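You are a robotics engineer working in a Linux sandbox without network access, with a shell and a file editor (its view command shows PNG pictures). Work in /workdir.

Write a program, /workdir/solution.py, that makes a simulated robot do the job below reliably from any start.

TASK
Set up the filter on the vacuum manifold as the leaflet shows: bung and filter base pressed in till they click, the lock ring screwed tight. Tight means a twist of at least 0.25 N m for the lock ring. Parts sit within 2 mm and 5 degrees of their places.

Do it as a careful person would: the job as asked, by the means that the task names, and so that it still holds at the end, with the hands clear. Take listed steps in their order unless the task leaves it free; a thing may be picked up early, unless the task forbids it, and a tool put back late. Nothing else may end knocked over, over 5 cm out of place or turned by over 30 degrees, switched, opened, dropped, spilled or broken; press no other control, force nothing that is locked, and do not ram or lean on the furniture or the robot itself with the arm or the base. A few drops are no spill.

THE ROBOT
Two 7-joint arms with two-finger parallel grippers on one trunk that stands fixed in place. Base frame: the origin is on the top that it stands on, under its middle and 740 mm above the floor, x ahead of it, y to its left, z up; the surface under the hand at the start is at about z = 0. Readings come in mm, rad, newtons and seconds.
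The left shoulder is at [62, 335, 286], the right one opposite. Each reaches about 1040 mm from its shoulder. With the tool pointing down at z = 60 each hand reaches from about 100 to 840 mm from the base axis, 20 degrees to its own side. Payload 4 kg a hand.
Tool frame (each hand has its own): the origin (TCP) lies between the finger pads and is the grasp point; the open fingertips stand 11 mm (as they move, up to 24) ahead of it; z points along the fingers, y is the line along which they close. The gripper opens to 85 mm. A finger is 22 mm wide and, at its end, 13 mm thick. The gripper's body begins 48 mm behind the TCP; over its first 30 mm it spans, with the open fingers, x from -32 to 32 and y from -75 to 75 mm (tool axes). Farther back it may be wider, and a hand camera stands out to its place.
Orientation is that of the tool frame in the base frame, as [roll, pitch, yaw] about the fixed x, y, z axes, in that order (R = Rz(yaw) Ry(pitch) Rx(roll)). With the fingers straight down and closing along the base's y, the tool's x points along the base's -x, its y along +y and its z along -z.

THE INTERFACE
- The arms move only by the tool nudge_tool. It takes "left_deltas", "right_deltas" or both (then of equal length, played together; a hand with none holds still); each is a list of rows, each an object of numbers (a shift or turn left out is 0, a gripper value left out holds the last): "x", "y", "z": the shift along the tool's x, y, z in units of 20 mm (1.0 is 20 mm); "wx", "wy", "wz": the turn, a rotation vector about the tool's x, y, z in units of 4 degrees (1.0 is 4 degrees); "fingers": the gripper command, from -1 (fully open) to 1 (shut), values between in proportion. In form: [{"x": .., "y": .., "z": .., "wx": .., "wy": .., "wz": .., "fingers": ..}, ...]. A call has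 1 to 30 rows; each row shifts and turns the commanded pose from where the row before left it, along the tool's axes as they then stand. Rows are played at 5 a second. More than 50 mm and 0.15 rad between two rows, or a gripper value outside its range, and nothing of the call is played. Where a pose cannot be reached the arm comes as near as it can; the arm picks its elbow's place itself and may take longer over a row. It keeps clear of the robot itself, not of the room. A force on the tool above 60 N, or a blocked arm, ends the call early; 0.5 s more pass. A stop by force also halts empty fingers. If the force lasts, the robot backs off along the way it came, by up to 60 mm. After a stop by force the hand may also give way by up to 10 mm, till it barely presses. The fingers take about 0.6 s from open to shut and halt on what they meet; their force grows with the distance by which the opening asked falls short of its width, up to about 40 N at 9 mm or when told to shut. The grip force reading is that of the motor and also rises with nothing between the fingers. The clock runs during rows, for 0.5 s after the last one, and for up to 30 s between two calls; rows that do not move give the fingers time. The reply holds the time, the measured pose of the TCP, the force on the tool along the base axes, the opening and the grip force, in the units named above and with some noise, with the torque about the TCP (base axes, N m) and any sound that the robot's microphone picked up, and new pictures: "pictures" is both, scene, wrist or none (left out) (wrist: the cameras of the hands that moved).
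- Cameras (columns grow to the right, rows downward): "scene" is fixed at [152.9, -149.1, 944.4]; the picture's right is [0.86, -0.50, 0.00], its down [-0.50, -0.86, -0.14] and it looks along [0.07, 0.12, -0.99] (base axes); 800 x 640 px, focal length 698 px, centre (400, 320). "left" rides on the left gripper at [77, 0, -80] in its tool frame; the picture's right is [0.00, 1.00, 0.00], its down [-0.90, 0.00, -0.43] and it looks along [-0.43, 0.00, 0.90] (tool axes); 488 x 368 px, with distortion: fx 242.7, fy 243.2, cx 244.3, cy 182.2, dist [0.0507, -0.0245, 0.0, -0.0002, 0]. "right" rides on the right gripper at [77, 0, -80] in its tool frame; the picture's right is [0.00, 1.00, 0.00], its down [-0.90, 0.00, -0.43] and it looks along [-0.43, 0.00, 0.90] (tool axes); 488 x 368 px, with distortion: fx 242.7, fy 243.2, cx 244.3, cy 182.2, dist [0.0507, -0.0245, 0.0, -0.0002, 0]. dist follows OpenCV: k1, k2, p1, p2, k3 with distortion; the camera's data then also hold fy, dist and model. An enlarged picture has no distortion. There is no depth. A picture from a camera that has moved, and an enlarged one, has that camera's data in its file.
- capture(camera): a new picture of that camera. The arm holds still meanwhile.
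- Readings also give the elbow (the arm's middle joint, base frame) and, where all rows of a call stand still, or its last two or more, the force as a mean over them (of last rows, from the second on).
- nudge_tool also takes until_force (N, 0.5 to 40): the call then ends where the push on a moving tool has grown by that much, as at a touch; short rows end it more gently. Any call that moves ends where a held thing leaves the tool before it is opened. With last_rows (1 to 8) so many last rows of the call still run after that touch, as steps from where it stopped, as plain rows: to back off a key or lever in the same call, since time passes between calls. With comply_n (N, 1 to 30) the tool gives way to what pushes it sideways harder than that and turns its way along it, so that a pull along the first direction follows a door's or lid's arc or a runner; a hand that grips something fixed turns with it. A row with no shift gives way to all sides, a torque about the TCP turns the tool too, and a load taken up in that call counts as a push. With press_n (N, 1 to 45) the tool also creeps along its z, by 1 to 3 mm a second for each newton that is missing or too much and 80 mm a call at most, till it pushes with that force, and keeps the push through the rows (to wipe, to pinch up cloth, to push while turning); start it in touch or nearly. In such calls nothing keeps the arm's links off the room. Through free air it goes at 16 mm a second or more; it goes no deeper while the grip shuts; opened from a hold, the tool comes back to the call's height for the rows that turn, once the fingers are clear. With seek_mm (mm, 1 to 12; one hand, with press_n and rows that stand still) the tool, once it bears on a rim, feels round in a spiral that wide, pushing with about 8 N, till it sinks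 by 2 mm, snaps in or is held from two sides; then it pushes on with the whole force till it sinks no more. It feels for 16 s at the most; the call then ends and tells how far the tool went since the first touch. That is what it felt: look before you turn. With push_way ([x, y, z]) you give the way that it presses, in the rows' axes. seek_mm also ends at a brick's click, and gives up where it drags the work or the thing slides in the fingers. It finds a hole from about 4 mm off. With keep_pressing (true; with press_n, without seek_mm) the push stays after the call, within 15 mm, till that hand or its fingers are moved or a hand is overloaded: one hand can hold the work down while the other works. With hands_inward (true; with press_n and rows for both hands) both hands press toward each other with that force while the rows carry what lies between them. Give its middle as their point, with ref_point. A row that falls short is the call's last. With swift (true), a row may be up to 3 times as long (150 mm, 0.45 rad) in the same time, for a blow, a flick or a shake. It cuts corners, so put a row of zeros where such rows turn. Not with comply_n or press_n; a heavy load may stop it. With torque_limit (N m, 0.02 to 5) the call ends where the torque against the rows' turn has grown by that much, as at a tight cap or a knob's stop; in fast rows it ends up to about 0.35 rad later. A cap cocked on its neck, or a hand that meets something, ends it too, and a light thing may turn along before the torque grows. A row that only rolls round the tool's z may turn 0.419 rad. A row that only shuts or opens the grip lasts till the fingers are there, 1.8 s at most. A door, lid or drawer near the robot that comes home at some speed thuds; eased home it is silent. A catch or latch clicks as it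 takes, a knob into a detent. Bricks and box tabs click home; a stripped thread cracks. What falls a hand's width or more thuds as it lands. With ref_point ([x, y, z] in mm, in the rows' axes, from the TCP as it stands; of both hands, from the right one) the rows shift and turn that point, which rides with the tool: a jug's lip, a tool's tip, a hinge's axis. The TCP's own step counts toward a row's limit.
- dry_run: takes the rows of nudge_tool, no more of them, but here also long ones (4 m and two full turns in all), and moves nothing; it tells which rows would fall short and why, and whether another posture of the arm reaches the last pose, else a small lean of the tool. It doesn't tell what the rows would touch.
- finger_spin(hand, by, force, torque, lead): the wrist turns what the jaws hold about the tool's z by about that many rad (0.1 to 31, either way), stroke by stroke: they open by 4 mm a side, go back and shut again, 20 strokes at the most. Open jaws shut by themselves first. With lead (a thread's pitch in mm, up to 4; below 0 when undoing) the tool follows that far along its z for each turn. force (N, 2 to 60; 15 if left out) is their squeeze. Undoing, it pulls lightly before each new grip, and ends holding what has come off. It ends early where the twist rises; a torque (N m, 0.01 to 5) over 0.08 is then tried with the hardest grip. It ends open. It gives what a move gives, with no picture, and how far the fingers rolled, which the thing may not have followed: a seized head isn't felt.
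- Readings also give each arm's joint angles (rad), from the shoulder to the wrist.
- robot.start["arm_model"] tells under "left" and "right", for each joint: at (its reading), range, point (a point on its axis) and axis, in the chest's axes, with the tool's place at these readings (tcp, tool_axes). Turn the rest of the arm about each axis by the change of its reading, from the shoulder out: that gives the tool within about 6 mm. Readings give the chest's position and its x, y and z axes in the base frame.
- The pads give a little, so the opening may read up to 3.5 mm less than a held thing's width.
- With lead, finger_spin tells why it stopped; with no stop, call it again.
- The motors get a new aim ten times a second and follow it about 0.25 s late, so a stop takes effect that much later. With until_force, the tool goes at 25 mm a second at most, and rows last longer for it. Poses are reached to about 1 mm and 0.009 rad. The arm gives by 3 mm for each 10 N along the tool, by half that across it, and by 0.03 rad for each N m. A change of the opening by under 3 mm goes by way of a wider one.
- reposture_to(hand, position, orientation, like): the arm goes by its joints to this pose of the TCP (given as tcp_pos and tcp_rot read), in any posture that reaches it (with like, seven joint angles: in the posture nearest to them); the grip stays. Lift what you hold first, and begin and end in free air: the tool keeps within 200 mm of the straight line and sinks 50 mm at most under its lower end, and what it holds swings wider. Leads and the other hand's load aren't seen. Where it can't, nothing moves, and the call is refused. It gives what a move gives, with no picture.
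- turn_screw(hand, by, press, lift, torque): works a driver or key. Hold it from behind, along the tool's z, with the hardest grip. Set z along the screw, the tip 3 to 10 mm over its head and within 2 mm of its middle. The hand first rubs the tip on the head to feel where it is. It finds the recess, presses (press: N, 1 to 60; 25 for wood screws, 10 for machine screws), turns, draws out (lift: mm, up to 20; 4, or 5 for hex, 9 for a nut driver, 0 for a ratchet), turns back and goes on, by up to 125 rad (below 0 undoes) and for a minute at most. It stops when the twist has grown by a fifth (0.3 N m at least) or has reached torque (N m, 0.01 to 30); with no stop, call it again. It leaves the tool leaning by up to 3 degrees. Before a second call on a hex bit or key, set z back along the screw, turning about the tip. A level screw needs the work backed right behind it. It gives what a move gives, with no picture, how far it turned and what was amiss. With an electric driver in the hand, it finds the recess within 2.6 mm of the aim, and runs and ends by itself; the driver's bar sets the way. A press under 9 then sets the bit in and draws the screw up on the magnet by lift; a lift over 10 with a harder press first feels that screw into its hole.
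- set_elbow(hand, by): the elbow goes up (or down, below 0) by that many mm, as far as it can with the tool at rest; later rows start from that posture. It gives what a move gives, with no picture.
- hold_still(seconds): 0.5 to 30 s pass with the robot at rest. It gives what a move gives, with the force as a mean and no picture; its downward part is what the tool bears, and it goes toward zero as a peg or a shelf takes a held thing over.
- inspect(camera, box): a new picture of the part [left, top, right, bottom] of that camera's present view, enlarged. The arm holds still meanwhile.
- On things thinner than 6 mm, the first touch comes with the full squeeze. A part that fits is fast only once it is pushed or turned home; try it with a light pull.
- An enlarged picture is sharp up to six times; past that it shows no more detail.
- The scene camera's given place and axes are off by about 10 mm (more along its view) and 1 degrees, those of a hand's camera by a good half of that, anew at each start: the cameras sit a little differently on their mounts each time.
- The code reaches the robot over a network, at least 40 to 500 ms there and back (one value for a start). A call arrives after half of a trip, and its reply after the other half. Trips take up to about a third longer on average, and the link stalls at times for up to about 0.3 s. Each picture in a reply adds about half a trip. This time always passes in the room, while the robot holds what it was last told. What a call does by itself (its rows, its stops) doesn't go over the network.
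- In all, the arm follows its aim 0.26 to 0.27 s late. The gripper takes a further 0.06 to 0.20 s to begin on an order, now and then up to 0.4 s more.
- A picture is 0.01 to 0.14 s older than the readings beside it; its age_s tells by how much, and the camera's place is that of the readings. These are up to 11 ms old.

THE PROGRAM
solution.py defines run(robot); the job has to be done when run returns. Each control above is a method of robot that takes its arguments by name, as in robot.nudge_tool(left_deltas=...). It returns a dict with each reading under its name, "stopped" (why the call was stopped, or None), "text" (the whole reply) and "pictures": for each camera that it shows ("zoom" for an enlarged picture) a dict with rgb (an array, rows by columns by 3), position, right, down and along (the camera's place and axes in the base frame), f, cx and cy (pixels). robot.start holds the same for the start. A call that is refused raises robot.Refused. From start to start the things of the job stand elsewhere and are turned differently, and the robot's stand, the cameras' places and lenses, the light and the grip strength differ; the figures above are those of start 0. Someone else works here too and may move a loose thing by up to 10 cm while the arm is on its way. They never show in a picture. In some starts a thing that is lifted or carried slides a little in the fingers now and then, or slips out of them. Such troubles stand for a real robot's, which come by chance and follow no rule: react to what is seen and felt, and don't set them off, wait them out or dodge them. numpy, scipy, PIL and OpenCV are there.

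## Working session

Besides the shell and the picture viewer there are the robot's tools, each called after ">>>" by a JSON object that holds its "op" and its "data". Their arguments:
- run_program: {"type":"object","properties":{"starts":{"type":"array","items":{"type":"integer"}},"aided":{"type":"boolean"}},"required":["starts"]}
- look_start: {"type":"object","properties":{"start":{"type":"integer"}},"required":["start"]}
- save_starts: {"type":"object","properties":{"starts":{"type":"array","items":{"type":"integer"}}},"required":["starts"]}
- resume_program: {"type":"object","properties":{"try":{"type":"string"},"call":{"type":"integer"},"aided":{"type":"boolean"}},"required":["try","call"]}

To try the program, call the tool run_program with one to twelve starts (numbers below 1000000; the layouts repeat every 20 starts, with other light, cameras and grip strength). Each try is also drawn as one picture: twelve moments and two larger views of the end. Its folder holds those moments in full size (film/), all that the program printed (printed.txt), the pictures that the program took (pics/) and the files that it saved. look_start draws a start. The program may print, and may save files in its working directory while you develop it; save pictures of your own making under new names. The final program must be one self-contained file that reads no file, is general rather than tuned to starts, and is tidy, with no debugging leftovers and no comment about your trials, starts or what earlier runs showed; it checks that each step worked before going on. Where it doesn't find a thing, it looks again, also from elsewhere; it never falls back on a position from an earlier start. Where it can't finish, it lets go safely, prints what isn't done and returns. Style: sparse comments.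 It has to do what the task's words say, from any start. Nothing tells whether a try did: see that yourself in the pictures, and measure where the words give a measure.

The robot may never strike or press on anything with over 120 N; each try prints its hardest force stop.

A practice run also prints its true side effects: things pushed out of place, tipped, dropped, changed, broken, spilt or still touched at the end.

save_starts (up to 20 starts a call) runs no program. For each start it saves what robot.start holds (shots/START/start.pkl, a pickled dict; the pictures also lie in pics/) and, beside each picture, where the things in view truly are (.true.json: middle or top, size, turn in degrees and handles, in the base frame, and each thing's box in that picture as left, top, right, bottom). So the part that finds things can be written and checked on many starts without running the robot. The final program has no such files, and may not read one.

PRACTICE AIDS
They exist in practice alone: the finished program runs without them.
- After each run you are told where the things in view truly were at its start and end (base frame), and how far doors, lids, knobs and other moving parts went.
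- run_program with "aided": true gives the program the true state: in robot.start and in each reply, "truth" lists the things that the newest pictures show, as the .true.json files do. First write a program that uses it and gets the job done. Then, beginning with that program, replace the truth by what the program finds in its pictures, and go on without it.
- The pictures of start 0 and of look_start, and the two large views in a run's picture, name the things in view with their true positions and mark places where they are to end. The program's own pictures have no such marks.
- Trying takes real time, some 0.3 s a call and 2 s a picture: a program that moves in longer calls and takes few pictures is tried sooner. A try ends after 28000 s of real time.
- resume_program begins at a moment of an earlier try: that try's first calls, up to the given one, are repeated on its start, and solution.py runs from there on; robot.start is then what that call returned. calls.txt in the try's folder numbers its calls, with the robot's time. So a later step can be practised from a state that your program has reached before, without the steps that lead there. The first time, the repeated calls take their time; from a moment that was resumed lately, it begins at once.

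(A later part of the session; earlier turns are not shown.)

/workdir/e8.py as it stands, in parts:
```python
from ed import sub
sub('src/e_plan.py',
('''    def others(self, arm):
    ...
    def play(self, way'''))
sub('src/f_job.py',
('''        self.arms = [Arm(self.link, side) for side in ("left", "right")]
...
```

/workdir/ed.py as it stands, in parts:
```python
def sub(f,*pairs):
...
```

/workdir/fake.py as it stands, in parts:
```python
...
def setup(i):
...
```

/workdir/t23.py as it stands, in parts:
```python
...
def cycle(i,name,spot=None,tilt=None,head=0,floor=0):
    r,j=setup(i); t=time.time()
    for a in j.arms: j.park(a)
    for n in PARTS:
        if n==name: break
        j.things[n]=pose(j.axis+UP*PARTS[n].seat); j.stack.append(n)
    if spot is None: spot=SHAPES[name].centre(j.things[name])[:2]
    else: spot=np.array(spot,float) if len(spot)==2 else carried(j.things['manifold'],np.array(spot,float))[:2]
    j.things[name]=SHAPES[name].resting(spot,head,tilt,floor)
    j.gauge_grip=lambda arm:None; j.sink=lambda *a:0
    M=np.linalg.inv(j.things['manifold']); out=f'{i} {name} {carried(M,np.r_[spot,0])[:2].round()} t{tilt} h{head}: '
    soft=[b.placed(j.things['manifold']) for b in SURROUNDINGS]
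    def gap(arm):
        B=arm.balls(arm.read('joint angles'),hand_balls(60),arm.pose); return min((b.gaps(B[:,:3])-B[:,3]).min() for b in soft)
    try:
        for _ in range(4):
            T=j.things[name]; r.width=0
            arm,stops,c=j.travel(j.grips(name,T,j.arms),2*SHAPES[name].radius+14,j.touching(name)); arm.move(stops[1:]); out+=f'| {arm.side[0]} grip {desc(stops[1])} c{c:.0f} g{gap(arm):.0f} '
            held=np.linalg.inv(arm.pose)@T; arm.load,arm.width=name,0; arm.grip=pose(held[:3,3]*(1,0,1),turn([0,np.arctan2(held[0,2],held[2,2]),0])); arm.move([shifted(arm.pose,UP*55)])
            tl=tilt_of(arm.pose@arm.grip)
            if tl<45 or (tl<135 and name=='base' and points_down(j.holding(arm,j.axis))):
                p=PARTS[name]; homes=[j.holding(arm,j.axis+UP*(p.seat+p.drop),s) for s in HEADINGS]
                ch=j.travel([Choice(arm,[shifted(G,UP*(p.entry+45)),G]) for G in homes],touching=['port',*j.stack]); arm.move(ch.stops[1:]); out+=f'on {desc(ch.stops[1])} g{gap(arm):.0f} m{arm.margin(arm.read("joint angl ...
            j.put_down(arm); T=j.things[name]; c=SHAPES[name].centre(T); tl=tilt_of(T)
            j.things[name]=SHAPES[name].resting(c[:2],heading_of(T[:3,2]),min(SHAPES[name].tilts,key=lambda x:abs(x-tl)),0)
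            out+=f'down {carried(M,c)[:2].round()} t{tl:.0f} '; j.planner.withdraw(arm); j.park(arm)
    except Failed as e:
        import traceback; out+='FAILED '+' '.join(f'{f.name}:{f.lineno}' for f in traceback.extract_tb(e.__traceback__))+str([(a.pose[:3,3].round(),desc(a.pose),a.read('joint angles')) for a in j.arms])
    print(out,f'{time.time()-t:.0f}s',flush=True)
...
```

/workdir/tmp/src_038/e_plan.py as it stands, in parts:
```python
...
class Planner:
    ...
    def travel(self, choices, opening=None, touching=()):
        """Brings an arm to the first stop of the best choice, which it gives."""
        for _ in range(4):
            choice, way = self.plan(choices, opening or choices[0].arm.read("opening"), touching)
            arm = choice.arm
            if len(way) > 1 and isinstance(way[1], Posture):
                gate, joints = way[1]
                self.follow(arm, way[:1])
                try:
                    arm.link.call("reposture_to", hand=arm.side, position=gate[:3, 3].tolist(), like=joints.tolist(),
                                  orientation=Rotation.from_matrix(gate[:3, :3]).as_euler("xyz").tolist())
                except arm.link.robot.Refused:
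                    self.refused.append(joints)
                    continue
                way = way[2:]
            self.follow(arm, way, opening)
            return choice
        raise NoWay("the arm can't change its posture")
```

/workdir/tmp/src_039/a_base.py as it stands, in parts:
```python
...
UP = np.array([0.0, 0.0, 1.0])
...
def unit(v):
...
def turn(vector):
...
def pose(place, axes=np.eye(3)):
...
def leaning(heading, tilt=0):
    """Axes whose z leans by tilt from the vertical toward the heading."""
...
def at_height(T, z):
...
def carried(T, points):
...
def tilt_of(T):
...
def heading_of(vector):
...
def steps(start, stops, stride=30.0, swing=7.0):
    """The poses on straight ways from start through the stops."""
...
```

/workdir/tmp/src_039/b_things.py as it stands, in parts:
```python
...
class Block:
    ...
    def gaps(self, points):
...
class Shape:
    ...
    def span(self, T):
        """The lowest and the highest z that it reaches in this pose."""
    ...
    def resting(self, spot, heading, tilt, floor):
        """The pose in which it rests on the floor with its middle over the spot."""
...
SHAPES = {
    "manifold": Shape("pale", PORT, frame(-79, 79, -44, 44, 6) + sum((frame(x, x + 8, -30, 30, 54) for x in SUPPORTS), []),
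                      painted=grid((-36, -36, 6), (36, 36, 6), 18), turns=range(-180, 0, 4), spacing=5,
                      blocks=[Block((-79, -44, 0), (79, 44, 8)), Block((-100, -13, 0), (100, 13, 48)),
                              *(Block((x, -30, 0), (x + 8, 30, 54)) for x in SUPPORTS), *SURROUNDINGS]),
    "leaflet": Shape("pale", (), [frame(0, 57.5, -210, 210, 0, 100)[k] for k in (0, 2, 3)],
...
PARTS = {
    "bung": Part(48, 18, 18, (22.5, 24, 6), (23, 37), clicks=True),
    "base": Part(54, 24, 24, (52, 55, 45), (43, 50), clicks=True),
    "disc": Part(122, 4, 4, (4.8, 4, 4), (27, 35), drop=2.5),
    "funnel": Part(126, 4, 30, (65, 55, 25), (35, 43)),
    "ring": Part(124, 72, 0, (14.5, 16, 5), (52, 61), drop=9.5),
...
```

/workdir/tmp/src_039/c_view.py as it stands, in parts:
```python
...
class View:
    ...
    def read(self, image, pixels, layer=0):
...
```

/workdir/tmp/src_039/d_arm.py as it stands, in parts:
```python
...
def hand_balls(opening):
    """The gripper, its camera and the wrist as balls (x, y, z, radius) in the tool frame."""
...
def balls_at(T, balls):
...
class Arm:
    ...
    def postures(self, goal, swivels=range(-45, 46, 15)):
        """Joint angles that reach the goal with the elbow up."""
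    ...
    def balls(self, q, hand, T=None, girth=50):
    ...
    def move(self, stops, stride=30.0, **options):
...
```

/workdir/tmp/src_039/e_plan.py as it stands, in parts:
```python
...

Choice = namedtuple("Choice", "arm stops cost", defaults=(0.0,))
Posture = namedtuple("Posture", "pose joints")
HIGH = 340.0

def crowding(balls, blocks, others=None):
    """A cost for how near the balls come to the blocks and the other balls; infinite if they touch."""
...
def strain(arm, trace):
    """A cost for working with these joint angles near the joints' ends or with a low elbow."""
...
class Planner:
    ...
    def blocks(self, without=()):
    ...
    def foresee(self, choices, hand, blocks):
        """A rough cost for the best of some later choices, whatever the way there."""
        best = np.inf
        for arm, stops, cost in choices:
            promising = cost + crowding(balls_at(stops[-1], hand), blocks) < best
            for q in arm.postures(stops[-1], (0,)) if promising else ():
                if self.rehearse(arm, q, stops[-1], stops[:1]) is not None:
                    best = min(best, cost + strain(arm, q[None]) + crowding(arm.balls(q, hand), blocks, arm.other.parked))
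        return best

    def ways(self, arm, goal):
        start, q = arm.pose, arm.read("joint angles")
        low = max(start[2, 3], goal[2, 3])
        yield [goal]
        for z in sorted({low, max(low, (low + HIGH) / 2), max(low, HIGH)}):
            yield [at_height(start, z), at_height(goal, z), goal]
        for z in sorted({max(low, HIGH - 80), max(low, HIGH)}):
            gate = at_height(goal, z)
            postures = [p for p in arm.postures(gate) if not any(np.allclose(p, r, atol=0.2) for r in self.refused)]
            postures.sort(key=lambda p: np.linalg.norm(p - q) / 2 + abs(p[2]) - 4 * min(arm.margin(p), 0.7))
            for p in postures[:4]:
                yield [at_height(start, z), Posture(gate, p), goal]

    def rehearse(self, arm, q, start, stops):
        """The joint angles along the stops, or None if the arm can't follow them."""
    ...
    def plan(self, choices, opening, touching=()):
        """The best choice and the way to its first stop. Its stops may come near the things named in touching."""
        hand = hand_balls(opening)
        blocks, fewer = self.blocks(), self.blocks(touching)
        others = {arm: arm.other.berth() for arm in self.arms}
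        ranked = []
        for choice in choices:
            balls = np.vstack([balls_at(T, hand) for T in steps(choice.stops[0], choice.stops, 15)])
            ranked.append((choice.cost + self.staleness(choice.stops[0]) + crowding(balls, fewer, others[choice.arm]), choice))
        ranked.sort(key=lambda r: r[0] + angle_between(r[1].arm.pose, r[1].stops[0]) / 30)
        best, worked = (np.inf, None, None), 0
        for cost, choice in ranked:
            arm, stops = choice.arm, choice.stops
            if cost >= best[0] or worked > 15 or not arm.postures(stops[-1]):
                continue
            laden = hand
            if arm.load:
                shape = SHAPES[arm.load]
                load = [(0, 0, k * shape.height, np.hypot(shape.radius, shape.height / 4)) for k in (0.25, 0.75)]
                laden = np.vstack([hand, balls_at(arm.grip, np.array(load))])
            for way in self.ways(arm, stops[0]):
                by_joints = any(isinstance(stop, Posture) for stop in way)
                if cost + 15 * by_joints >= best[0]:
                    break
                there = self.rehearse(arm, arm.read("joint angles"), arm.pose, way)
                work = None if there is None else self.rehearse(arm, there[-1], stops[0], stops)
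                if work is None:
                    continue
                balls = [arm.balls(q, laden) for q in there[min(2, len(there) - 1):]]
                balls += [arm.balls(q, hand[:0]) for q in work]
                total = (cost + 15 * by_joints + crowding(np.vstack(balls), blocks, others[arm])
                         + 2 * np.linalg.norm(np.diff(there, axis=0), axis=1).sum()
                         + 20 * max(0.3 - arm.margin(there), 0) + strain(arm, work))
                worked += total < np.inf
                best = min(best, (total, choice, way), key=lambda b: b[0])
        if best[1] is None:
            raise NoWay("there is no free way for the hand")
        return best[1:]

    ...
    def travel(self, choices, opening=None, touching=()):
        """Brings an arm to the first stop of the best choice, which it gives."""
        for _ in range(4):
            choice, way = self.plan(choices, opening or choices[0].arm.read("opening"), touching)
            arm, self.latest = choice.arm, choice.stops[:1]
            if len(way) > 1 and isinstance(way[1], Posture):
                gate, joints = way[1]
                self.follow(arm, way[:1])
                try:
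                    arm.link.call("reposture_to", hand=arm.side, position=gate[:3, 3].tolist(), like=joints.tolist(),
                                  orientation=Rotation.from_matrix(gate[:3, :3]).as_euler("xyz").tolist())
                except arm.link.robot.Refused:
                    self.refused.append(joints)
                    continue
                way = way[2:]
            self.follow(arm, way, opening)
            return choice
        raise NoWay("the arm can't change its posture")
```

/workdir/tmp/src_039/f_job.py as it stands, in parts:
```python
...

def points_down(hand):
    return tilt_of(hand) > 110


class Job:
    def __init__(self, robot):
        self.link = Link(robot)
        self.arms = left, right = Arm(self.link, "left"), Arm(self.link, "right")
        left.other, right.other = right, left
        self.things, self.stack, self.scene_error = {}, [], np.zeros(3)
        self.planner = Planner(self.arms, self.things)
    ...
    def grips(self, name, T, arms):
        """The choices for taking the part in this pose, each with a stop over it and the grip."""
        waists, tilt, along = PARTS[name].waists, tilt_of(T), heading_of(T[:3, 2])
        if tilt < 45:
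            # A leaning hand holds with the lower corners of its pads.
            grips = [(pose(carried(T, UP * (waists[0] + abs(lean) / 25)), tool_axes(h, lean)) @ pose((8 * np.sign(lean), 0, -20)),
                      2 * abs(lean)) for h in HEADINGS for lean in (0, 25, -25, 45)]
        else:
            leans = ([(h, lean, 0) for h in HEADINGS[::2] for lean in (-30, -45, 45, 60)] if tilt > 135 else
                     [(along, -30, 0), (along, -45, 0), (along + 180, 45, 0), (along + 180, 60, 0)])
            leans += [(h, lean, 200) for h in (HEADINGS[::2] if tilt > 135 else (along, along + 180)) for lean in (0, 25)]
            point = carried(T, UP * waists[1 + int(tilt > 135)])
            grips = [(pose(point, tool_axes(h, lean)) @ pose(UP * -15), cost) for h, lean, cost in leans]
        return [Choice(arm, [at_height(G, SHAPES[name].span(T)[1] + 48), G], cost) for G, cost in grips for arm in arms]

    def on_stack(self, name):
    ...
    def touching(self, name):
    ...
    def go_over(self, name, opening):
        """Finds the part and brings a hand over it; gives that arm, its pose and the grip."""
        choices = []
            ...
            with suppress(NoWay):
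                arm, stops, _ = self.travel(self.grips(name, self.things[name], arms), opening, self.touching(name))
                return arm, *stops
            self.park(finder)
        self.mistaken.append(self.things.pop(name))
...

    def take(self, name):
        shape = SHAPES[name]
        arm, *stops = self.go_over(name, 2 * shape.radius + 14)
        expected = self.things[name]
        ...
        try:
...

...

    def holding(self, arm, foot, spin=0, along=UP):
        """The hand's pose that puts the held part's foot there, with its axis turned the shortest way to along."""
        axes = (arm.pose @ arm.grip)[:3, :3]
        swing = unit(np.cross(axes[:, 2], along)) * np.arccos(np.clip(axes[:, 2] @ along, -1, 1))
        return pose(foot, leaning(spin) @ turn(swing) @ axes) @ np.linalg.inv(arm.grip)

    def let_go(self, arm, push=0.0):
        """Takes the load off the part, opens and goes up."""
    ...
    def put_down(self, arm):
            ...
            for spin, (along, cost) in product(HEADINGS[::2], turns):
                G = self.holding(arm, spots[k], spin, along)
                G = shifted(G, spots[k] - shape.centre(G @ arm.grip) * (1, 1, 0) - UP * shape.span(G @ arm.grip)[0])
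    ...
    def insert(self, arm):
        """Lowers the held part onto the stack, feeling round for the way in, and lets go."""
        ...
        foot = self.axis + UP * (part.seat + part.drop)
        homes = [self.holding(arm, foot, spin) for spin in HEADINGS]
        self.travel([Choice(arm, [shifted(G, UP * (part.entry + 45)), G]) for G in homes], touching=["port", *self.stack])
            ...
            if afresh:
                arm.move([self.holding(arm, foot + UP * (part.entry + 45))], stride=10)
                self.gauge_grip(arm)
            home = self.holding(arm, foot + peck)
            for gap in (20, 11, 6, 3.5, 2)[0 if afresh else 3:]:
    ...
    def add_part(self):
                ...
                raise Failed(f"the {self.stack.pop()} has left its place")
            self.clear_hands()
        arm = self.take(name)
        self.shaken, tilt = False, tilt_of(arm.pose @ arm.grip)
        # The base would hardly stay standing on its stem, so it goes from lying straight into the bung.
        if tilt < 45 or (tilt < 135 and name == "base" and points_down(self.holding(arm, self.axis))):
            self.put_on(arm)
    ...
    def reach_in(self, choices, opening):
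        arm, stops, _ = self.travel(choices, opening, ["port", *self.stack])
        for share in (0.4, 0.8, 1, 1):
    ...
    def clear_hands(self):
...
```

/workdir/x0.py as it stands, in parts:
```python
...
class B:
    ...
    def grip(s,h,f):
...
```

View /workdir/tmp/a.png

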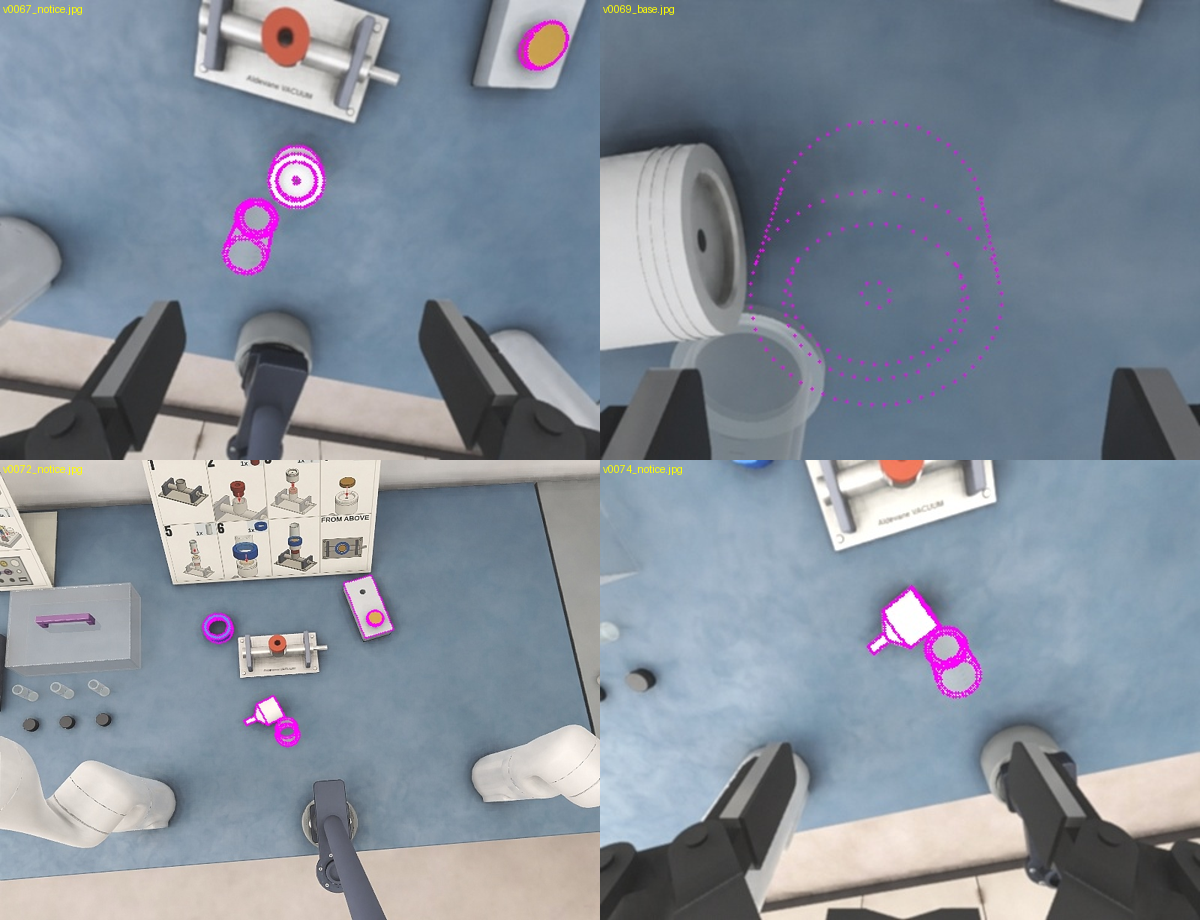

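```bash
cd /workdir; cat > tmp/ed1.py <<'EOF'
import sys; sys.path.insert(0,'.')
from ed import sub
sub('src/e_plan.py',
('''Choice = namedtuple("Choice", "arm stops cost", defaults=(0.0,))''',
'''# onward: gives, for the last stop, some ways of which the arm should then be able to go one.
Choice = namedtuple("Choice", "arm stops cost onward", defaults=(0.0, None))'''),
('''        for arm, stops, cost in choices:
            promising = cost + crowding(balls_at(stops[-1], hand), blocks) < best
            for q in arm.postures(stops[-1], (0,)) if promising else ():
                if self.rehearse(arm, q, stops[-1], stops[:1]) is not None:
                    best = min(best, cost + strain(arm, q[None]) + crowding(arm.balls(q, hand), blocks, arm.other.parked))
        return best
''','''        for choice in choices:
            arm, stops = choice.arm, choice.stops
            promising = choice.cost + crowding(balls_at(stops[-1], hand), blocks) < best
            for q in arm.postures(stops[-1], (0,)) if promising else ():
                total = choice.cost + strain(arm, q[None]) + crowding(arm.balls(q, hand), blocks, arm.other.parked)
                if total < best and self.rehearse(arm, q, stops[-1], stops[:1]) is not None:
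                    best = min(best, total + self.dead_end(choice, q))
        return best

    def dead_end(self, choice, q):
        """A cost for ending with joint angles from which the arm can't go on."""
        ways = choice.onward(choice.stops[-1]) if choice.onward else [[]]
        return 300 * all(self.rehearse(choice.arm, q, choice.stops[-1], way) is None for way in ways)
'''),
('''        start, q = arm.pose, arm.read("joint angles")
        low = max(start[2, 3], goal[2, 3])
        yield [goal]
        for z in sorted({low, max(low, (low + HIGH) / 2), max(low, HIGH)}):
            yield [at_height(start, z), at_height(goal, z), goal]
        for z in sorted({max(low, HIGH - 80), max(low, HIGH)}):
            gate = at_height(goal, z)
''','''        """Straight ways at several heights; for an empty hand also ways by another posture."""
        start, q = arm.pose, arm.read("joint angles")
        yield [goal]
        for z in sorted({max(z, goal[2, 3]) for z in (min(start[2, 3], HEIGHTS[0]), *HEIGHTS)}):
            yield [at_height(start, max(z, start[2, 3])), at_height(goal, z), goal]
        for z in () if arm.load else sorted({max(z, goal[2, 3]) for z in HEIGHTS[1:]}):
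            gate = at_height(goal, z)
'''),
('''yield [at_height(start, z), Posture(gate, p), goal]''','''yield [at_height(start, max(z, start[2, 3])), Posture(gate, p), goal]'''),
('HIGH = 340.0','HEIGHTS = (200, 270, 340)'),
('''                worked += total < np.inf
''','''                total += self.dead_end(choice, work[-1]) if total < best[0] else 0
                worked += total < np.inf
'''),
('''            arm, self.latest = choice.arm, choice.stops[:1]
''','''            arm = choice.arm
            self.latest.append(choice.stops[0])
'''),
)
sub('src/f_job.py',
('''def points_down(hand):
    return tilt_of(hand) > 110
''','''def points_down(hand):
    return tilt_of(hand) > 110


def holding(hand, grip, foot, spin=0, along=UP):
    """The hand's pose that puts the gripped part's foot there, with its axis turned the shortest way to along."""
    axes = (hand @ grip)[:3, :3]
    swing = unit(np.cross(axes[:, 2], along)) * np.arccos(np.clip(axes[:, 2] @ along, -1, 1))
    return pose(foot, leaning(spin) @ turn(swing) @ axes) @ np.linalg.inv(grip)
'''),
('''    def holding(self, arm, foot, spin=0, along=UP):
        """The hand's pose that puts the held part's foot there, with its axis turned the shortest way to along."""
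        axes = (arm.pose @ arm.grip)[:3, :3]
        swing = unit(np.cross(axes[:, 2], along)) * np.arccos(np.clip(axes[:, 2] @ along, -1, 1))
        return pose(foot, leaning(spin) @ turn(swing) @ axes) @ np.linalg.inv(arm.grip)

''',''),
('G = self.holding(arm, spots[k], spin, along)','G = holding(arm.pose, arm.grip, spots[k], spin, along)'),
('homes = [self.holding(arm, foot, spin)','homes = [holding(arm.pose, arm.grip, foot, spin)'),
('arm.move([self.holding(arm, foot + UP','arm.move([holding(arm.pose, arm.grip, foot + UP'),
('home = self.holding(arm, foot + peck)','home = holding(arm.pose, arm.grip, foot + peck)'),
('points_down(self.holding(arm, self.axis))','points_down(holding(arm.pose, arm.grip, self.axis))'),
('''        return [Choice(arm, [at_height(G, SHAPES[name].span(T)[1] + 48), G], cost) for G, cost in grips for arm in arms]
''','''
        def to_stack(G):
            for spin in (0, 45, -45, 90, -90, 135, -135):
                home = holding(G, np.linalg.inv(G) @ T, self.axis + UP * PARTS[name].seat, spin)
                z = home[2, 3] + PARTS[name].entry + 45
                yield [at_height(G, z), at_height(home, z), home]

        return [Choice(arm, [at_height(G, SHAPES[name].span(T)[1] + 48), G], cost, to_stack if tilt < 135 else None)
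                for G, cost in grips for arm in arms]
'''),
('''                arm, stops, _ = self.travel(self.grips(name, self.things[name], arms), opening, self.touching(name))
                return arm, *stops
''','''                return self.travel(self.grips(name, self.things[name], arms), opening, self.touching(name))[:2]
'''),
('''        arm, *stops = self.go_over(name, 2 * shape.radius + 14)''','''        arm, stops = self.go_over(name, 2 * shape.radius + 14)'''),
('''"""Finds the part and brings a hand over it; gives that arm, its pose and the grip."""''','''"""Finds the part and brings a hand over it; gives that arm and the stops of its grip."""'''),
('''        arm, stops, _ = self.travel(choices, opening, ["port", *self.stack])''','''        arm, stops = self.travel(choices, opening, ["port", *self.stack])[:2]'''),
('''                self.clear_hands()
                if step is None:
''','''                self.clear_hands()
                self.planner.latest.clear()
                if step is None:
'''),
)
sub('t23.py',('arm,stops,c=j.travel(j.grips(name,T,j.arms),2*SHAPES[name].radius+14,j.touching(name))','arm,stops,c,_=j.travel(j.grips(name,T,j.arms),2*SHAPES[name].radius+14,j.touching(name))'),
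('j.holding(arm,j.axis))','holding(arm.pose,arm.grip,j.axis))'),('homes=[j.holding(arm,j.axis','homes=[holding(arm.pose,arm.grip,j.axis'))
EOF
python3 tmp/ed1.py && python3 build.py dev && cat tv.py | head -30; export OMP_NUM_THREADS=1
(python3 t23.py "[(i,n,None,0 if (n,i)!=('base',5) else 180,0,38*(n=='disc')) for i in range(0,10) for n in PARTS]" > tmp/o1.txt 2>&1 &
python3 t23.py "[(i,n,None,0,0,38*(n=='disc')) for i in range(10,20) for n in PARTS]" > tmp/o2.txt 2>&1; wait); cat tmp/o1.txt tmp/o2.txt | cut -c1-170
```

```text
import pickle,json,glob,time,sys
exec(''.join(open(f).read() for f in sorted(glob.glob('src/*.py'))))
from mont import mont
np.set_printoptions(precision=2,suppress=True,linewidth=200)
NM={'bung':'rubber bung','base':'filter base','disc':'sintered filter disc','funnel':'filter funnel','ring':'lock ring','stand':'filter parts stand','leaflet':'filter leaflet'}
def draw(v,rgb,items,k=1):
    im=cv2.resize(np.ascontiguousarray(rgb),None,fx=k,fy=k,interpolation=cv2.INTER_CUBIC)
    for n,T in items:
        if T is None: continue
        for u in v.project((SHAPES[n] if isinstance(n,str) else n).outline(T,v.eye)[0]): cv2.circle(im,tuple(np.rint((u+.5)*k-.5).astype(int).tolist()),1 if k>1 else 0,(255,0,255),-1)
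    return im
def loadpic(f):
    d=json.load(open(f.replace('.png','.json'))); d['rgb']=cv2.imread(f)[...,::-1]; return d
def start(i):
    st=pickle.load(open(f'shots/{i}/start.pkl','rb')); T={}
    for f in glob.glob(f'shots/{i}/pics/*.true.json'):
        for t in json.load(open(f))['things']: T[t['name']]=t
    return st,T
def saved(run,pat):
    for f in sorted(glob.glob(f'runs/{run}*/v*_{pat}.pkl')):
        d=f.rsplit('/',1)[0]; n=int(f.rsplit('/',1)[1][1:5]); cam,Ts,truth,arms=pickle.load(open(f,'rb'))
        calls=[int(l.split()[0]) for l in open(d+'/calls.txt') if 'inspect' in l]; g=sorted(glob.glob(f'{d}/pics/*_zoom.png'),key=lambda x:int(x.split('/')[-1].split('_')[0]))
        yield n,loadpic(g[calls.index(n)-len(calls)]),cam,Ts,truth,arms
class R:
    class Refused(Exception): pass
def job(i):
    r=R(); r.start=start(i%20)[0]; return Job(r)
0 bung [-29.  71.] t0 h0: | l grip h180/t0 c0 g175 on h-90/t0 g231 m0.79 6s
0 base [222. -57.] t0 h0: | l grip h-75/t0 c0 g233 on h-60/t0 g241 m0.83 5s
0 disc [132.  41.] t0 h0: | l grip h-60/t0 c0 g241 on h-60/t0 g247 m0.86 5s
0 funnel [-208.   22.] t0 h0: | l grip h-105/t0 c0 g43 on h-120/t0 g263 m0.93 7s
0 ring [ -79. -133.] t0 h0: | l grip h-90/t0 c0 g173 on h-90/t0 g262 m0.90 5s
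1 bung [ 99. -98.] t0 h0: | r grip h75/t0 c0 g150 on h90/t-0 g147 m0.91 4s
1 base [  19. -237.] t0 h0: | r grip h60/t0 c0 g164 on h45/t0 g151 m0.94 5s
1 disc [218. -53.] t0 h0: | l grip h-60/t0 c0 g246 on h-30/t0 g227 m0.62 4s
1 funnel [-172.   40.] t0 h0: | l grip h-75/t0 c0 g76 on h-90/t0 g274 m0.72 5s
1 ring [ 119. -248.] t0 h0: | l grip h-45/t0 c0 g284 on h-0/t0 g227 m0.64 9s
2 bung [-20. -97.] t0 h0: | l grip h-30/t0 c0 g197 on h-75/t0 g232 m0.79 6s
2 base [118. -80.] t0 h0: | l grip h-60/t0 c0 g246 on h-45/t0 g229 m0.82 4s
2 disc [150.  36.] t0 h0: | r grip h75/t0 c0 g226 on h105/t-0 g217 m0.70 5s
2 funnel [-198.  -78.] t0 h0: | r grip h75/t0 c0 g58 on h60/t-0 g233 m0.80 5s
2 ring [-106. -170.] t0 h0: | r grip h90/t0 c0 g135 on h60/t0 g234 m0.73 9s
3 bung [-10. -72.] t0 h0: | r grip h180/t0 c0 g157 on h90/t0 g158 m0.90 8s
3 base [279. -72.] t0 h0: | l grip h-75/t0 c0 g176 on h-45/t0 g228 m0.59 9s
3 disc [161. -35.] t0 h0: | r grip h75/t0 c0 g145 on h90/t-0 g152 m0.97 8s
3 funnel [-114.  -22.] t0 h0: | r grip h120/t0 c0 g101 on h120/t0 g148 m0.84 7s
3 ring [ -21. -174.] t0 h0: | r grip h75/t0 c0 g167 on h45/t-0 g151 m0.98 10s
4 bung [25. 84.] t0 h0: | l grip h-135/t0 c0 g239 on h-90/t0 g231 m0.32 7s
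4 base [-46.  99.] t0 h0: | l grip h-60/t0 c0 g186 on h-75/t0 g246 m0.37 7s
4 disc [136. -17.] t0 h0: | r grip h60/t0 c0 g118 on h75/t0 g122 m1.01 6s
4 funnel [ -88. -177.] t0 h0: | r grip h-15/t0 c0 g133 on h-45/t0 g119 m0.87 9s
4 ring [287.  74.] t0 h0: | r grip h60/t0 c0 g106 on h105/t0 g121 m0.99 7s
5 bung [-232.  -46.] t0 h0: | l grip h-135/t0 c0 g19 on h-135/t0 g231 m0.38 8s
5 base [102. 111.] t180 h0: | r grip h150/t-30 c0 g118 down [-184.  -33.] t90 | r grip h150/t-30 c0 g63 on h-180/t60 g47 m0.27 49s
5 disc [166.  -9.] t0 h0: | l grip h-15/t0 c0 g297 on h15/t0 g224 m0.46 8s
5 funnel [  45. -156.] t0 h0: | r grip h60/t0 c0 g118 on h45/t0 g115 m0.93 8s
5 ring [ -94. -105.] t0 h0: | r grip h90/t0 c0 g127 on h75/t-0 g117 m0.91 10s
6 bung [-221.   10.] t0 h0: | r grip h-75/t0 c0 g18 on h-75/t0 g233 m0.42 13s
6 base [72. 98.] t0 h0: | r grip h45/t0 c0 g198 on h75/t0 g204 m0.48 9s
6 disc [205. -44.] t0 h0: | l grip h-45/t0 c0 g211 on h-30/t0 g227 m0.66 9s
6 funnel [-136. -197.] t0 h0: | r grip h60/t0 c0 g142 on h45/t0 g225 m0.62 11s
6 ring [-74.  95.] t0 h0: | l grip h-15/t0 c0 g132 on h-30/t0 g234 m0.69 9s
7 bung [  67. -136.] t0 h0: | r grip h75/t0 c0 g161 on h15/t0 g162 m0.89 9s
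7 base [  6. -61.] t0 h0: | r grip h165/t0 c0 g158 on h165/t0 g154 m0.94 7s
7 disc [202. -50.] t0 h0: | l grip h-75/t0 c0 g253 on h-45/t0 g235 m0.60 9s
7 funnel [-116.  -92.] t0 h0: | r grip h90/t0 c0 g104 on h75/t-0 g153 m0.89 10s
7 ring [126. 115.] t0 h0: | r grip h30/t0 c0 g154 on h60/t0 g159 m0.98 11s
8 bung [-133.  -30.] t0 h0: | l grip h-75/t0 c0 g92 on h-150/t0 g213 m0.54 8s
8 base [ 17. -60.] t0 h0: | r grip h165/t0 c0 g156 on h165/t-0 g152 m0.94 6s
8 disc [182.  -3.] t0 h0: | r grip h75/t0 c0 g145 on h90/t-0 g155 m0.96 6s
8 funnel [13. 89.] t0 h0: | l grip h-45/t0 c0 g207 on h-45/t0 g257 m0.70 6s
8 ring [ 165. -129.] t0 h0: | l grip h-75/t0 c0 g271 on h-45/t0 g243 m0.63 7s
9 bung [-116.  -96.] t0 h0: | r grip h75/t0 c0 g76 on h90/t0 g186 m0.65 5s
9 base [109.  58.] t0 h0: | r grip h135/t0 c0 g214 on h150/t0 g220 m0.69 5s
9 disc [166. -98.] t0 h0: | l grip h-75/t0 c0 g242 on h-60/t0 g247 m0.83 5s
9 funnel [-216.  -10.] t0 h0: | r grip h75/t0 c0 g41 on h60/t0 g225 m0.81 5s
9 ring [   5. -147.] t0 h0: | l grip h-75/t0 c0 g256 on h-60/t0 g252 m0.85 8s
10 bung [  86. -132.] t0 h0: | l grip h-75/t0 c0 g270 on h-90/t-0 g231 m0.54 7s
10 base [-124.  -57.] t0 h0: | l grip h-60/t0 c0 g109 on h-75/t-0 g246 m0.58 3s
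10 disc [222. -17.] t0 h0: | l grip h-60/t0 c0 g242 on h-45/t-0 g235 m0.61 4s
10 funnel [-164.   66.] t0 h0: | l grip h-60/t0 c0 g71 on h-75/t-0 g271 m0.71 7s
10 ring [ 19. 100.] t0 h0: | r grip h30/t0 c0 g162 on h45/t0 g159 m0.98 5s
11 bung [-217. -138.] t0 h0: | r grip h75/t0 c0 g58 on h90/t0 g186 m0.63 4s
11 base [-175.   44.] t0 h0: | l grip h-60/t0 c0 g59 on h-75/t0 g246 m0.82 4s
11 disc [162.   3.] t0 h0: | r grip h60/t0 c0 g228 on h90/t0 g215 m0.69 4s
11 funnel [ 42. 118.] t0 h0: | r grip h60/t0 c0 g186 on h75/t0 g235 m0.79 4s
11 ring [  50. -189.] t0 h0: | l grip h-60/t0 c0 g257 on h-30/t0 g234 m0.87 4s
12 bung [-213.   60.] t0 h0: | l grip h-105/t0 c0 g23 on h-90/t0 g231 m0.76 6s
12 base [  20. -176.] t0 h0: | l grip h-75/t0 c0 g264 on h-45/t0 g229 m0.81 6s
12 disc [131.  45.] t0 h0: | l grip h-60/t0 c0 g243 on h-60/t0 g247 m0.83 5s
12 funnel [  3. 101.] t0 h0: | l grip h-45/t0 c0 g195 on h-60/t0 g263 m0.93 4s
12 ring [175. -73.] t0 h0: | l grip h-105/t0 c0 g243 on h-90/t0 g265 m0.86 6s
13 bung [ -92. -167.] t0 h0: | r grip h75/t0 c0 g138 on h90/t0 g155 m0.90 5s
13 base [ 105. -230.] t0 h0: | l grip h-30/t0 c0 g272 on h-0/t0 g212 m0.58 7s
13 disc [206.  -1.] t0 h0: | r grip h60/t0 c0 g147 on h90/t0 g158 m0.95 6s
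13 funnel [-135.   55.] t0 h0: | l grip h-15/t0 c0 g73 on h-30/t0 g252 m0.71 6s
13 ring [  92. -137.] t0 h0: | r grip h75/t0 c0 g160 on h75/t-0 g152 m0.98 10s
14 bung [ 112. -117.] t0 h0: | l grip h-75/t0 c0 g268 on h-90/t0 g231 m0.54 8s
14 base [ 34. -96.] t0 h0: | l grip h-45/t0 c0 g258 on h-30/t-0 g220 m0.57 8s
14 disc [200.  54.] t0 h0: | r grip h60/t0 c0 g143 on h90/t0 g156 m0.96 6s
14 funnel [   6. -170.] t0 h0: | r grip h60/t0 c0 g162 on h45/t0 g150 m0.86 7s
14 ring [-118.   69.] t0 h0: | l grip h15/t0 c0 g88 on h-15/t-0 g229 m0.62 7s
15 bung [-175.   18.] t0 h0: | l grip h-75/t0 c0 g53 on h-90/t0 g231 m0.79 8s
15 base [ 76. -84.] t0 h0: | r grip h60/t0 c0 g236 on h60/t0 g211 m0.67 8s
15 disc [185.  13.] t0 h0: | r grip h60/t0 c0 g224 on h90/t0 g215 m0.70 8s
15 funnel [-225.  -72.] t0 h0: | r grip h75/t0 c0 g47 on h60/t0 g231 m0.80 7s
15 ring [ -63. -128.] t0 h0: | r grip h75/t0 c0 g135 on h60/t-0 g230 m0.73 9s
16 bung [-115. -137.] t0 h0: | r grip h75/t0 c0 g101 on h90/t0 g161 m0.89 7s
16 base [  58. -101.] t0 h0: | r grip h60/t0 c0 g164 on h60/t0 g162 m0.92 7s
16 disc [220. -37.] t0 h0: | l grip h-75/t0 c0 g235 on h-45/t0 g236 m0.60 8s
16 funnel [-148.   -0.] t0 h0: | r grip h75/t0 c0 g66 on h60/t0 g161 m0.90 9s
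16 ring [57. 81.] t0 h0: | r grip h0/t0 c0 g168 on h15/t0 g167 m0.96 9s
17 bung [-142.  -71.] t0 h0: | r grip h105/t0 c0 g67 on h90/t0 g162 m0.89 10s
17 base [ 145. -124.] t0 h0: | l grip h0/t0 c0 g279 on h30/t0 g219 m0.55 9s
17 disc [194.  31.] t0 h0: | r grip h60/t0 c0 g150 on h90/t0 g161 m0.95 9s
17 funnel [-145.   71.] t0 h0: | l grip h-15/t0 c0 g64 on h-30/t0 g253 m0.68 9s
17 ring [ -15. -215.] t0 h0: | r grip h60/t0 c0 g176 on h30/t0 g158 m0.98 10s
18 bung [-117. -161.] t0 h0: | r grip h75/t0 c0 g120 on h90/t-0 g148 m0.91 10s
18 base [  69. -142.] t0 h0: | r grip h75/t0 c0 g153 on h60/t-0 g149 m0.95 9s
18 disc [212.  43.] t0 h0: | r grip h75/t0 c0 g137 on h105/t0 g150 m0.97 8s
18 funnel [-147.  -31.] t0 h0: | r grip h60/t0 c0 g71 on h45/t0 g149 m0.87 7s
18 ring [ 228. -113.] t0 h0: | l grip h-90/t0 c0 g224 on h-45/t0 g242 m0.64 11s
19 bung [-107.  -79.] t0 h0: | r grip h120/t0 c0 g116 on h105/t-0 g188 m0.66 11s
19 base [-84.  97.] t0 h0: | l grip h-45/t0 c0 g137 on h-60/t0 g241 m0.59 9s
19 disc [161. -58.] t0 h0: | l grip h-60/t0 c0 g251 on h-45/t0 g236 m0.60 8s
19 funnel [-13. -85.] t0 h0: | r grip h30/t0 c0 g205 on h15/t0 g193 m0.82 8s
19 ring [   0. -178.] t0 h0: | r grip h30/t0 c0 g213 on h-0/t0 g190 m0.75 10s
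```

```bash
cd /workdir; grep -l "slipped" runs/*/printed.txt; ls runs | wc -l; ls runs | tr '\n' ' '; for f in $(grep -l "slipped" runs/*/log.txt); do echo == $f; grep -A22 -m1 "slipped" $f | grep "slipped\|search\|fit " | cut -c1-150 | head -8; done
```

```text
runs/036_start20/printed.txt
runs/037_start21/printed.txt
59
002_start1 003_start16 004_start16 005_start16 006_start16 007_start16 008_start16 009_start16 010_start16 011_start16 012_start16 013_start16 014_start16 015_start36 016_start36 017_start36 018_start36 019_start36 020_start36 021_start36 022_start36 023_start36 024_start36 025_start36 026_start36 027_start36 028_start36 029_start36 030_start36 031_start36 032_start36 033_start36 034_start36 035_start20 035_start36 036_start20 036_start25 036_start26 036_start36 037_start21 037_start24 037_start25 037_start26 037_start27 037_start39 038_start42 038_start43 038_start45 038_start48 038_start49 038_start50 039_start51 039_start52 039_start53 039_start54 039_start55 039_start65 040_start43 041_start52 == runs/036_start20/log.txt
[126 290s cpu64] FAILED in put_on the disc slipped out of the fingers
[128 295s cpu66]    fit stand 0.87 [ 430.27 -157.01    0.  ] moved [ 2.36 -1.31  0.  ] tilt 0.0 ([428.0, -156.0, 19.0], 0)
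[128 295s cpu66]    search disc 0.78 [480.18 205.     4.  ] tilt 0 0.5s ([482.0, 204.0, 4.0], 0)
[128 295s cpu66]    fit funnel 0.64 [371.92 174.35  42.5 ] moved [0.01 0.   0.  ] tilt 0.0 ([373.0, 174.0, 43.0], 0)
[128 295s cpu66]    fit ring 0.82 [218.66  42.55  10.5 ] moved [0.01 0.   0.  ] tilt 0.0 ([219.0, 44.0, 11.0], 0)
[130 304s cpu71]    search stand 0.67 [389.81 297.68   0.  ] tilt 0 1.1s ([428.0, -156.0, 19.0], 0)
[130 304s cpu71]    fit disc 0.82 [482.04 205.03   4.  ] moved [1.86 0.03 0.  ] tilt 0.0 ([482.0, 204.0, 4.0], 0)
[130 304s cpu71]    search disc 0.82 [482.04 205.04   4.  ] tilt 0 0.3s ([482.0, 204.0, 4.0], 0)
== runs/037_start21/log.txt
[123 294s cpu88] FAILED in put_on the disc slipped out of the fingers
[125 300s cpu90]    fit stand 0.88 [ 331.24 -146.51   -0.  ] moved [-0.   -1.04  0.  ] tilt 0.0 ([331.0, -145.0, 19.0], 0)
[125 300s cpu91]    search disc 0.74 [322.78 -41.27   4.  ] tilt 0 0.5s ([322.0, -40.0, 4.0], 0)
[125 300s cpu91]    fit funnel 0.67 [395.61 241.85  42.5 ] moved [-0.01 -0.02 -0.  ] tilt 0.0 ([393.0, 241.0, 43.0], 0)
[125 300s cpu91]    fit ring 0.78 [101.87 -47.42  10.5 ] moved [-0.  0.  0.] tilt 0.0 ([102.0, -47.0, 11.0], 0)
[127 310s cpu95]    fit stand 0.72 [ 330.31 -145.03   -0.  ] moved [-0.93  1.48 -0.  ] tilt 0.0 ([331.0, -145.0, 19.0], 0)
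[127 310s cpu95]    fit disc 0.76 [321.37 -39.95   4.  ] moved [-1.41  1.32 -0.  ] tilt 0.0 ([322.0, -40.0, 4.0], 0)
[127 310s cpu95]    search disc 0.76 [321.37 -39.95   4.  ] tilt 0 0.3s ([322.0, -40.0, 4.0], 0)
```

```bash
cd /workdir; cat > t29.py <<'EOF'
from fake import *
# hand-only grip feasibility round the manifold
r,j=setup(15)
for n in list(j.things):
    if n in PARTS or n=='stand': j.things.pop(n)
M=j.things['manifold']; rng=np.random.default_rng(0)
def surface(shape,T):
    P=[]
    pr=shape.profile
    for (r0,z0),(r1,z1) in zip(pr,np.roll(pr,-1,0)):
        for s in np.linspace(0,1,4):
            a=np.linspace(0,2*np.pi,16,endpoint=False); rr=r0+s*(r1-r0); P.append(np.column_stack([rr*np.cos(a),rr*np.sin(a),0*a+z0+s*(z1-z0)]))
    return carried(T,np.vstack(P))
for name in PARTS:
    shape=SHAPES[name]; hand=hand_balls(2*shape.radius+14); blocks=j.planner.blocks([name]); real=[b for b in blocks[1:] if not b.soft]
    for tilt in shape.tilts:
        res=[]
        while len(res)<120:
            p=rng.uniform((-130,-110),(130,110)); spot=carried(M,np.r_[p,0])[:2]; h=rng.uniform(0,360)
            on=abs(p[0])<79 and abs(p[1])<44
            T=shape.resting(spot,h,tilt,6*on); S=surface(shape,T)
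            bl=[b for b in real if not (abs(b.high[2]-8)<1e-6 and on)]
            if min(b.gaps(S).min() for b in bl)<-0.5: continue
            ok=any(crowding(np.vstack([balls_at(G,hand) for G in steps(c.stops[0],c.stops,15)]),blocks)<np.inf for c in j.grips(name,T,j.arms[:1]))
            res.append((ok,on,*p,(h-heading_of(M[:3,0]))%180))
        res=np.array(res); bad=res[res[:,0]==0]
        print(name,tilt,f'no grip {len(bad)}/120, on plate {int(bad[:,1].sum())}/{int(res[:,1].sum())}',' '.join(f'({x:.0f},{y:.0f}'+(f' h{h:.0f})' if tilt%180 else ')') for _,_,x,y,h in bad[:9]),flush=True)
    j.things[name]=pose(j.axis+UP*PARTS[name].seat); j.stack.append(name)
EOF
OMP_NUM_THREADS=1 timeout 570 python3 t29.py
```

```text
bung 0 no grip 4/120, on plate 4/6 (25,-36) (-78,30) (24,-35) (29,36)
bung 180 no grip 4/120, on plate 4/7 (17,32) (25,-32) (18,-32) (-16,34)
bung 77 no grip 17/120, on plate 5/5 (83,-56 h40) (-1,-37 h35) (-5,-67 h8) (-119,18 h63) (73,44 h28) (19,60 h37) (-11,62 h164) (112,-39 h26) (124,17 h138)
base 0 no grip 0/120, on plate 0/0 
base 180 no grip 0/120, on plate 0/5 
base 90 no grip 3/120, on plate 0/0 (31,80 h165) (-83,-57 h165) (9,-70 h10)
disc 0 no grip 9/120, on plate 9/13 (-12,-31) (34,-40) (-24,36) (-18,40) (35,-41) (25,31) (-17,-29) (-14,32) (-30,-37)
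funnel 0 no grip 0/120, on plate 0/4 
funnel 180 no grip 0/120, on plate 0/3 
funnel 92.6 no grip 16/120, on plate 0/0 (38,-79 h7) (57,58 h157) (71,65 h157) (61,75 h17) (-128,7 h94) (26,-62 h173) (-103,34 h45) (100,-36 h56) (-103,-56 h152)
ring 0 no grip 0/120, on plate 0/0 
ring 180 no grip 0/120, on plate 0/3 
ring 90 no grip 25/120, on plate 1/2 (121,-30 h35) (-97,-47 h168) (45,58 h9) (41,72 h11) (106,58 h169) (-119,-53 h172) (-16,-60 h141) (6,57 h180) (-101,39 h85)
```

```bash
cd /workdir; sed -i 's/Block((-79, -44, 0), (79, 44, 8))/Block((-79, -44, 0), (79, 44, 6))/' src/b_things.py; sed -i 's/abs(b.high\[2\]-8)/abs(b.high[2]-6)/; s/2\*shape.radius+14/2*shape.radius+float(sys.argv[1])/' t29.py; export OMP_NUM_THREADS=1; (python3 t29.py 14 > tmp/o1.txt & python3 t29.py 7 > tmp/o2.txt; wait); grep -v " 0/120" tmp/o1.txt; echo; grep -v " 0/120" tmp/o2.txt
```

```text
bung 0 no grip 4/120, on plate 4/6 (25,-36) (-78,30) (24,-35) (29,36)
bung 180 no grip 4/120, on plate 4/7 (17,32) (25,-32) (18,-32) (-16,34)
bung 77 no grip 14/120, on plate 5/5 (83,-56 h40) (-1,-37 h35) (-119,18 h63) (73,44 h28) (-11,62 h164) (112,-39 h26) (124,17 h138) (9,40 h146) (-20,39 h13)
base 90 no grip 5/120, on plate 0/0 (31,80 h165) (-37,-57 h4) (-83,-57 h165) (-82,56 h51) (9,-70 h10)
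disc 0 no grip 8/120, on plate 8/12 (-12,-31) (34,-40) (-24,36) (-18,40) (35,-41) (25,31) (-17,-29) (-14,32)
funnel 92.6 no grip 16/120, on plate 0/0 (-22,77 h162) (19,-60 h10) (-13,-61 h170) (38,-79 h7) (82,-47 h29) (57,58 h157) (-102,42 h17) (71,65 h157) (61,75 h17)
ring 180 no grip 1/120, on plate 0/0 (-7,68)
ring 90 no grip 25/120, on plate 3/5 (-34,60 h113) (-50,67 h9) (-38,-42 h119) (42,-59 h118) (-10,69 h169) (47,-66 h155) (25,-56 h96) (72,-59 h37) (65,-39 h113)

bung 0 no grip 4/120, on plate 4/6 (25,-36) (-78,30) (24,-35) (29,36)
bung 180 no grip 3/120, on plate 3/7 (17,32) (25,-32) (18,-32)
bung 77 no grip 11/120, on plate 3/5 (83,-56 h40) (-1,-37 h35) (-119,18 h63) (112,-39 h26) (124,17 h138) (9,40 h146) (-20,39 h13) (-91,-59 h174) (94,47 h144)
base 180 no grip 2/120, on plate 2/5 (32,38) (27,41)
base 90 no grip 5/120, on plate 0/0 (31,80 h165) (-37,-57 h4) (-83,-57 h165) (-82,56 h51) (9,-70 h10)
disc 0 no grip 10/120, on plate 10/12 (-12,-31) (-38,41) (77,35) (34,-40) (-24,36) (-18,40) (35,-41) (25,31) (-17,-29)
funnel 92.6 no grip 15/120, on plate 0/0 (19,-60 h10) (-13,-61 h170) (38,-79 h7) (82,-47 h29) (57,58 h157) (-102,42 h17) (71,65 h157) (61,75 h17) (45,68 h20)
ring 180 no grip 1/120, on plate 0/0 (-7,68)
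ring 90 no grip 24/120, on plate 3/5 (-34,60 h113) (-50,67 h9) (-38,-42 h119) (42,-59 h118) (-10,69 h169) (47,-66 h155) (25,-56 h96) (72,-59 h37) (65,-39 h113)
```

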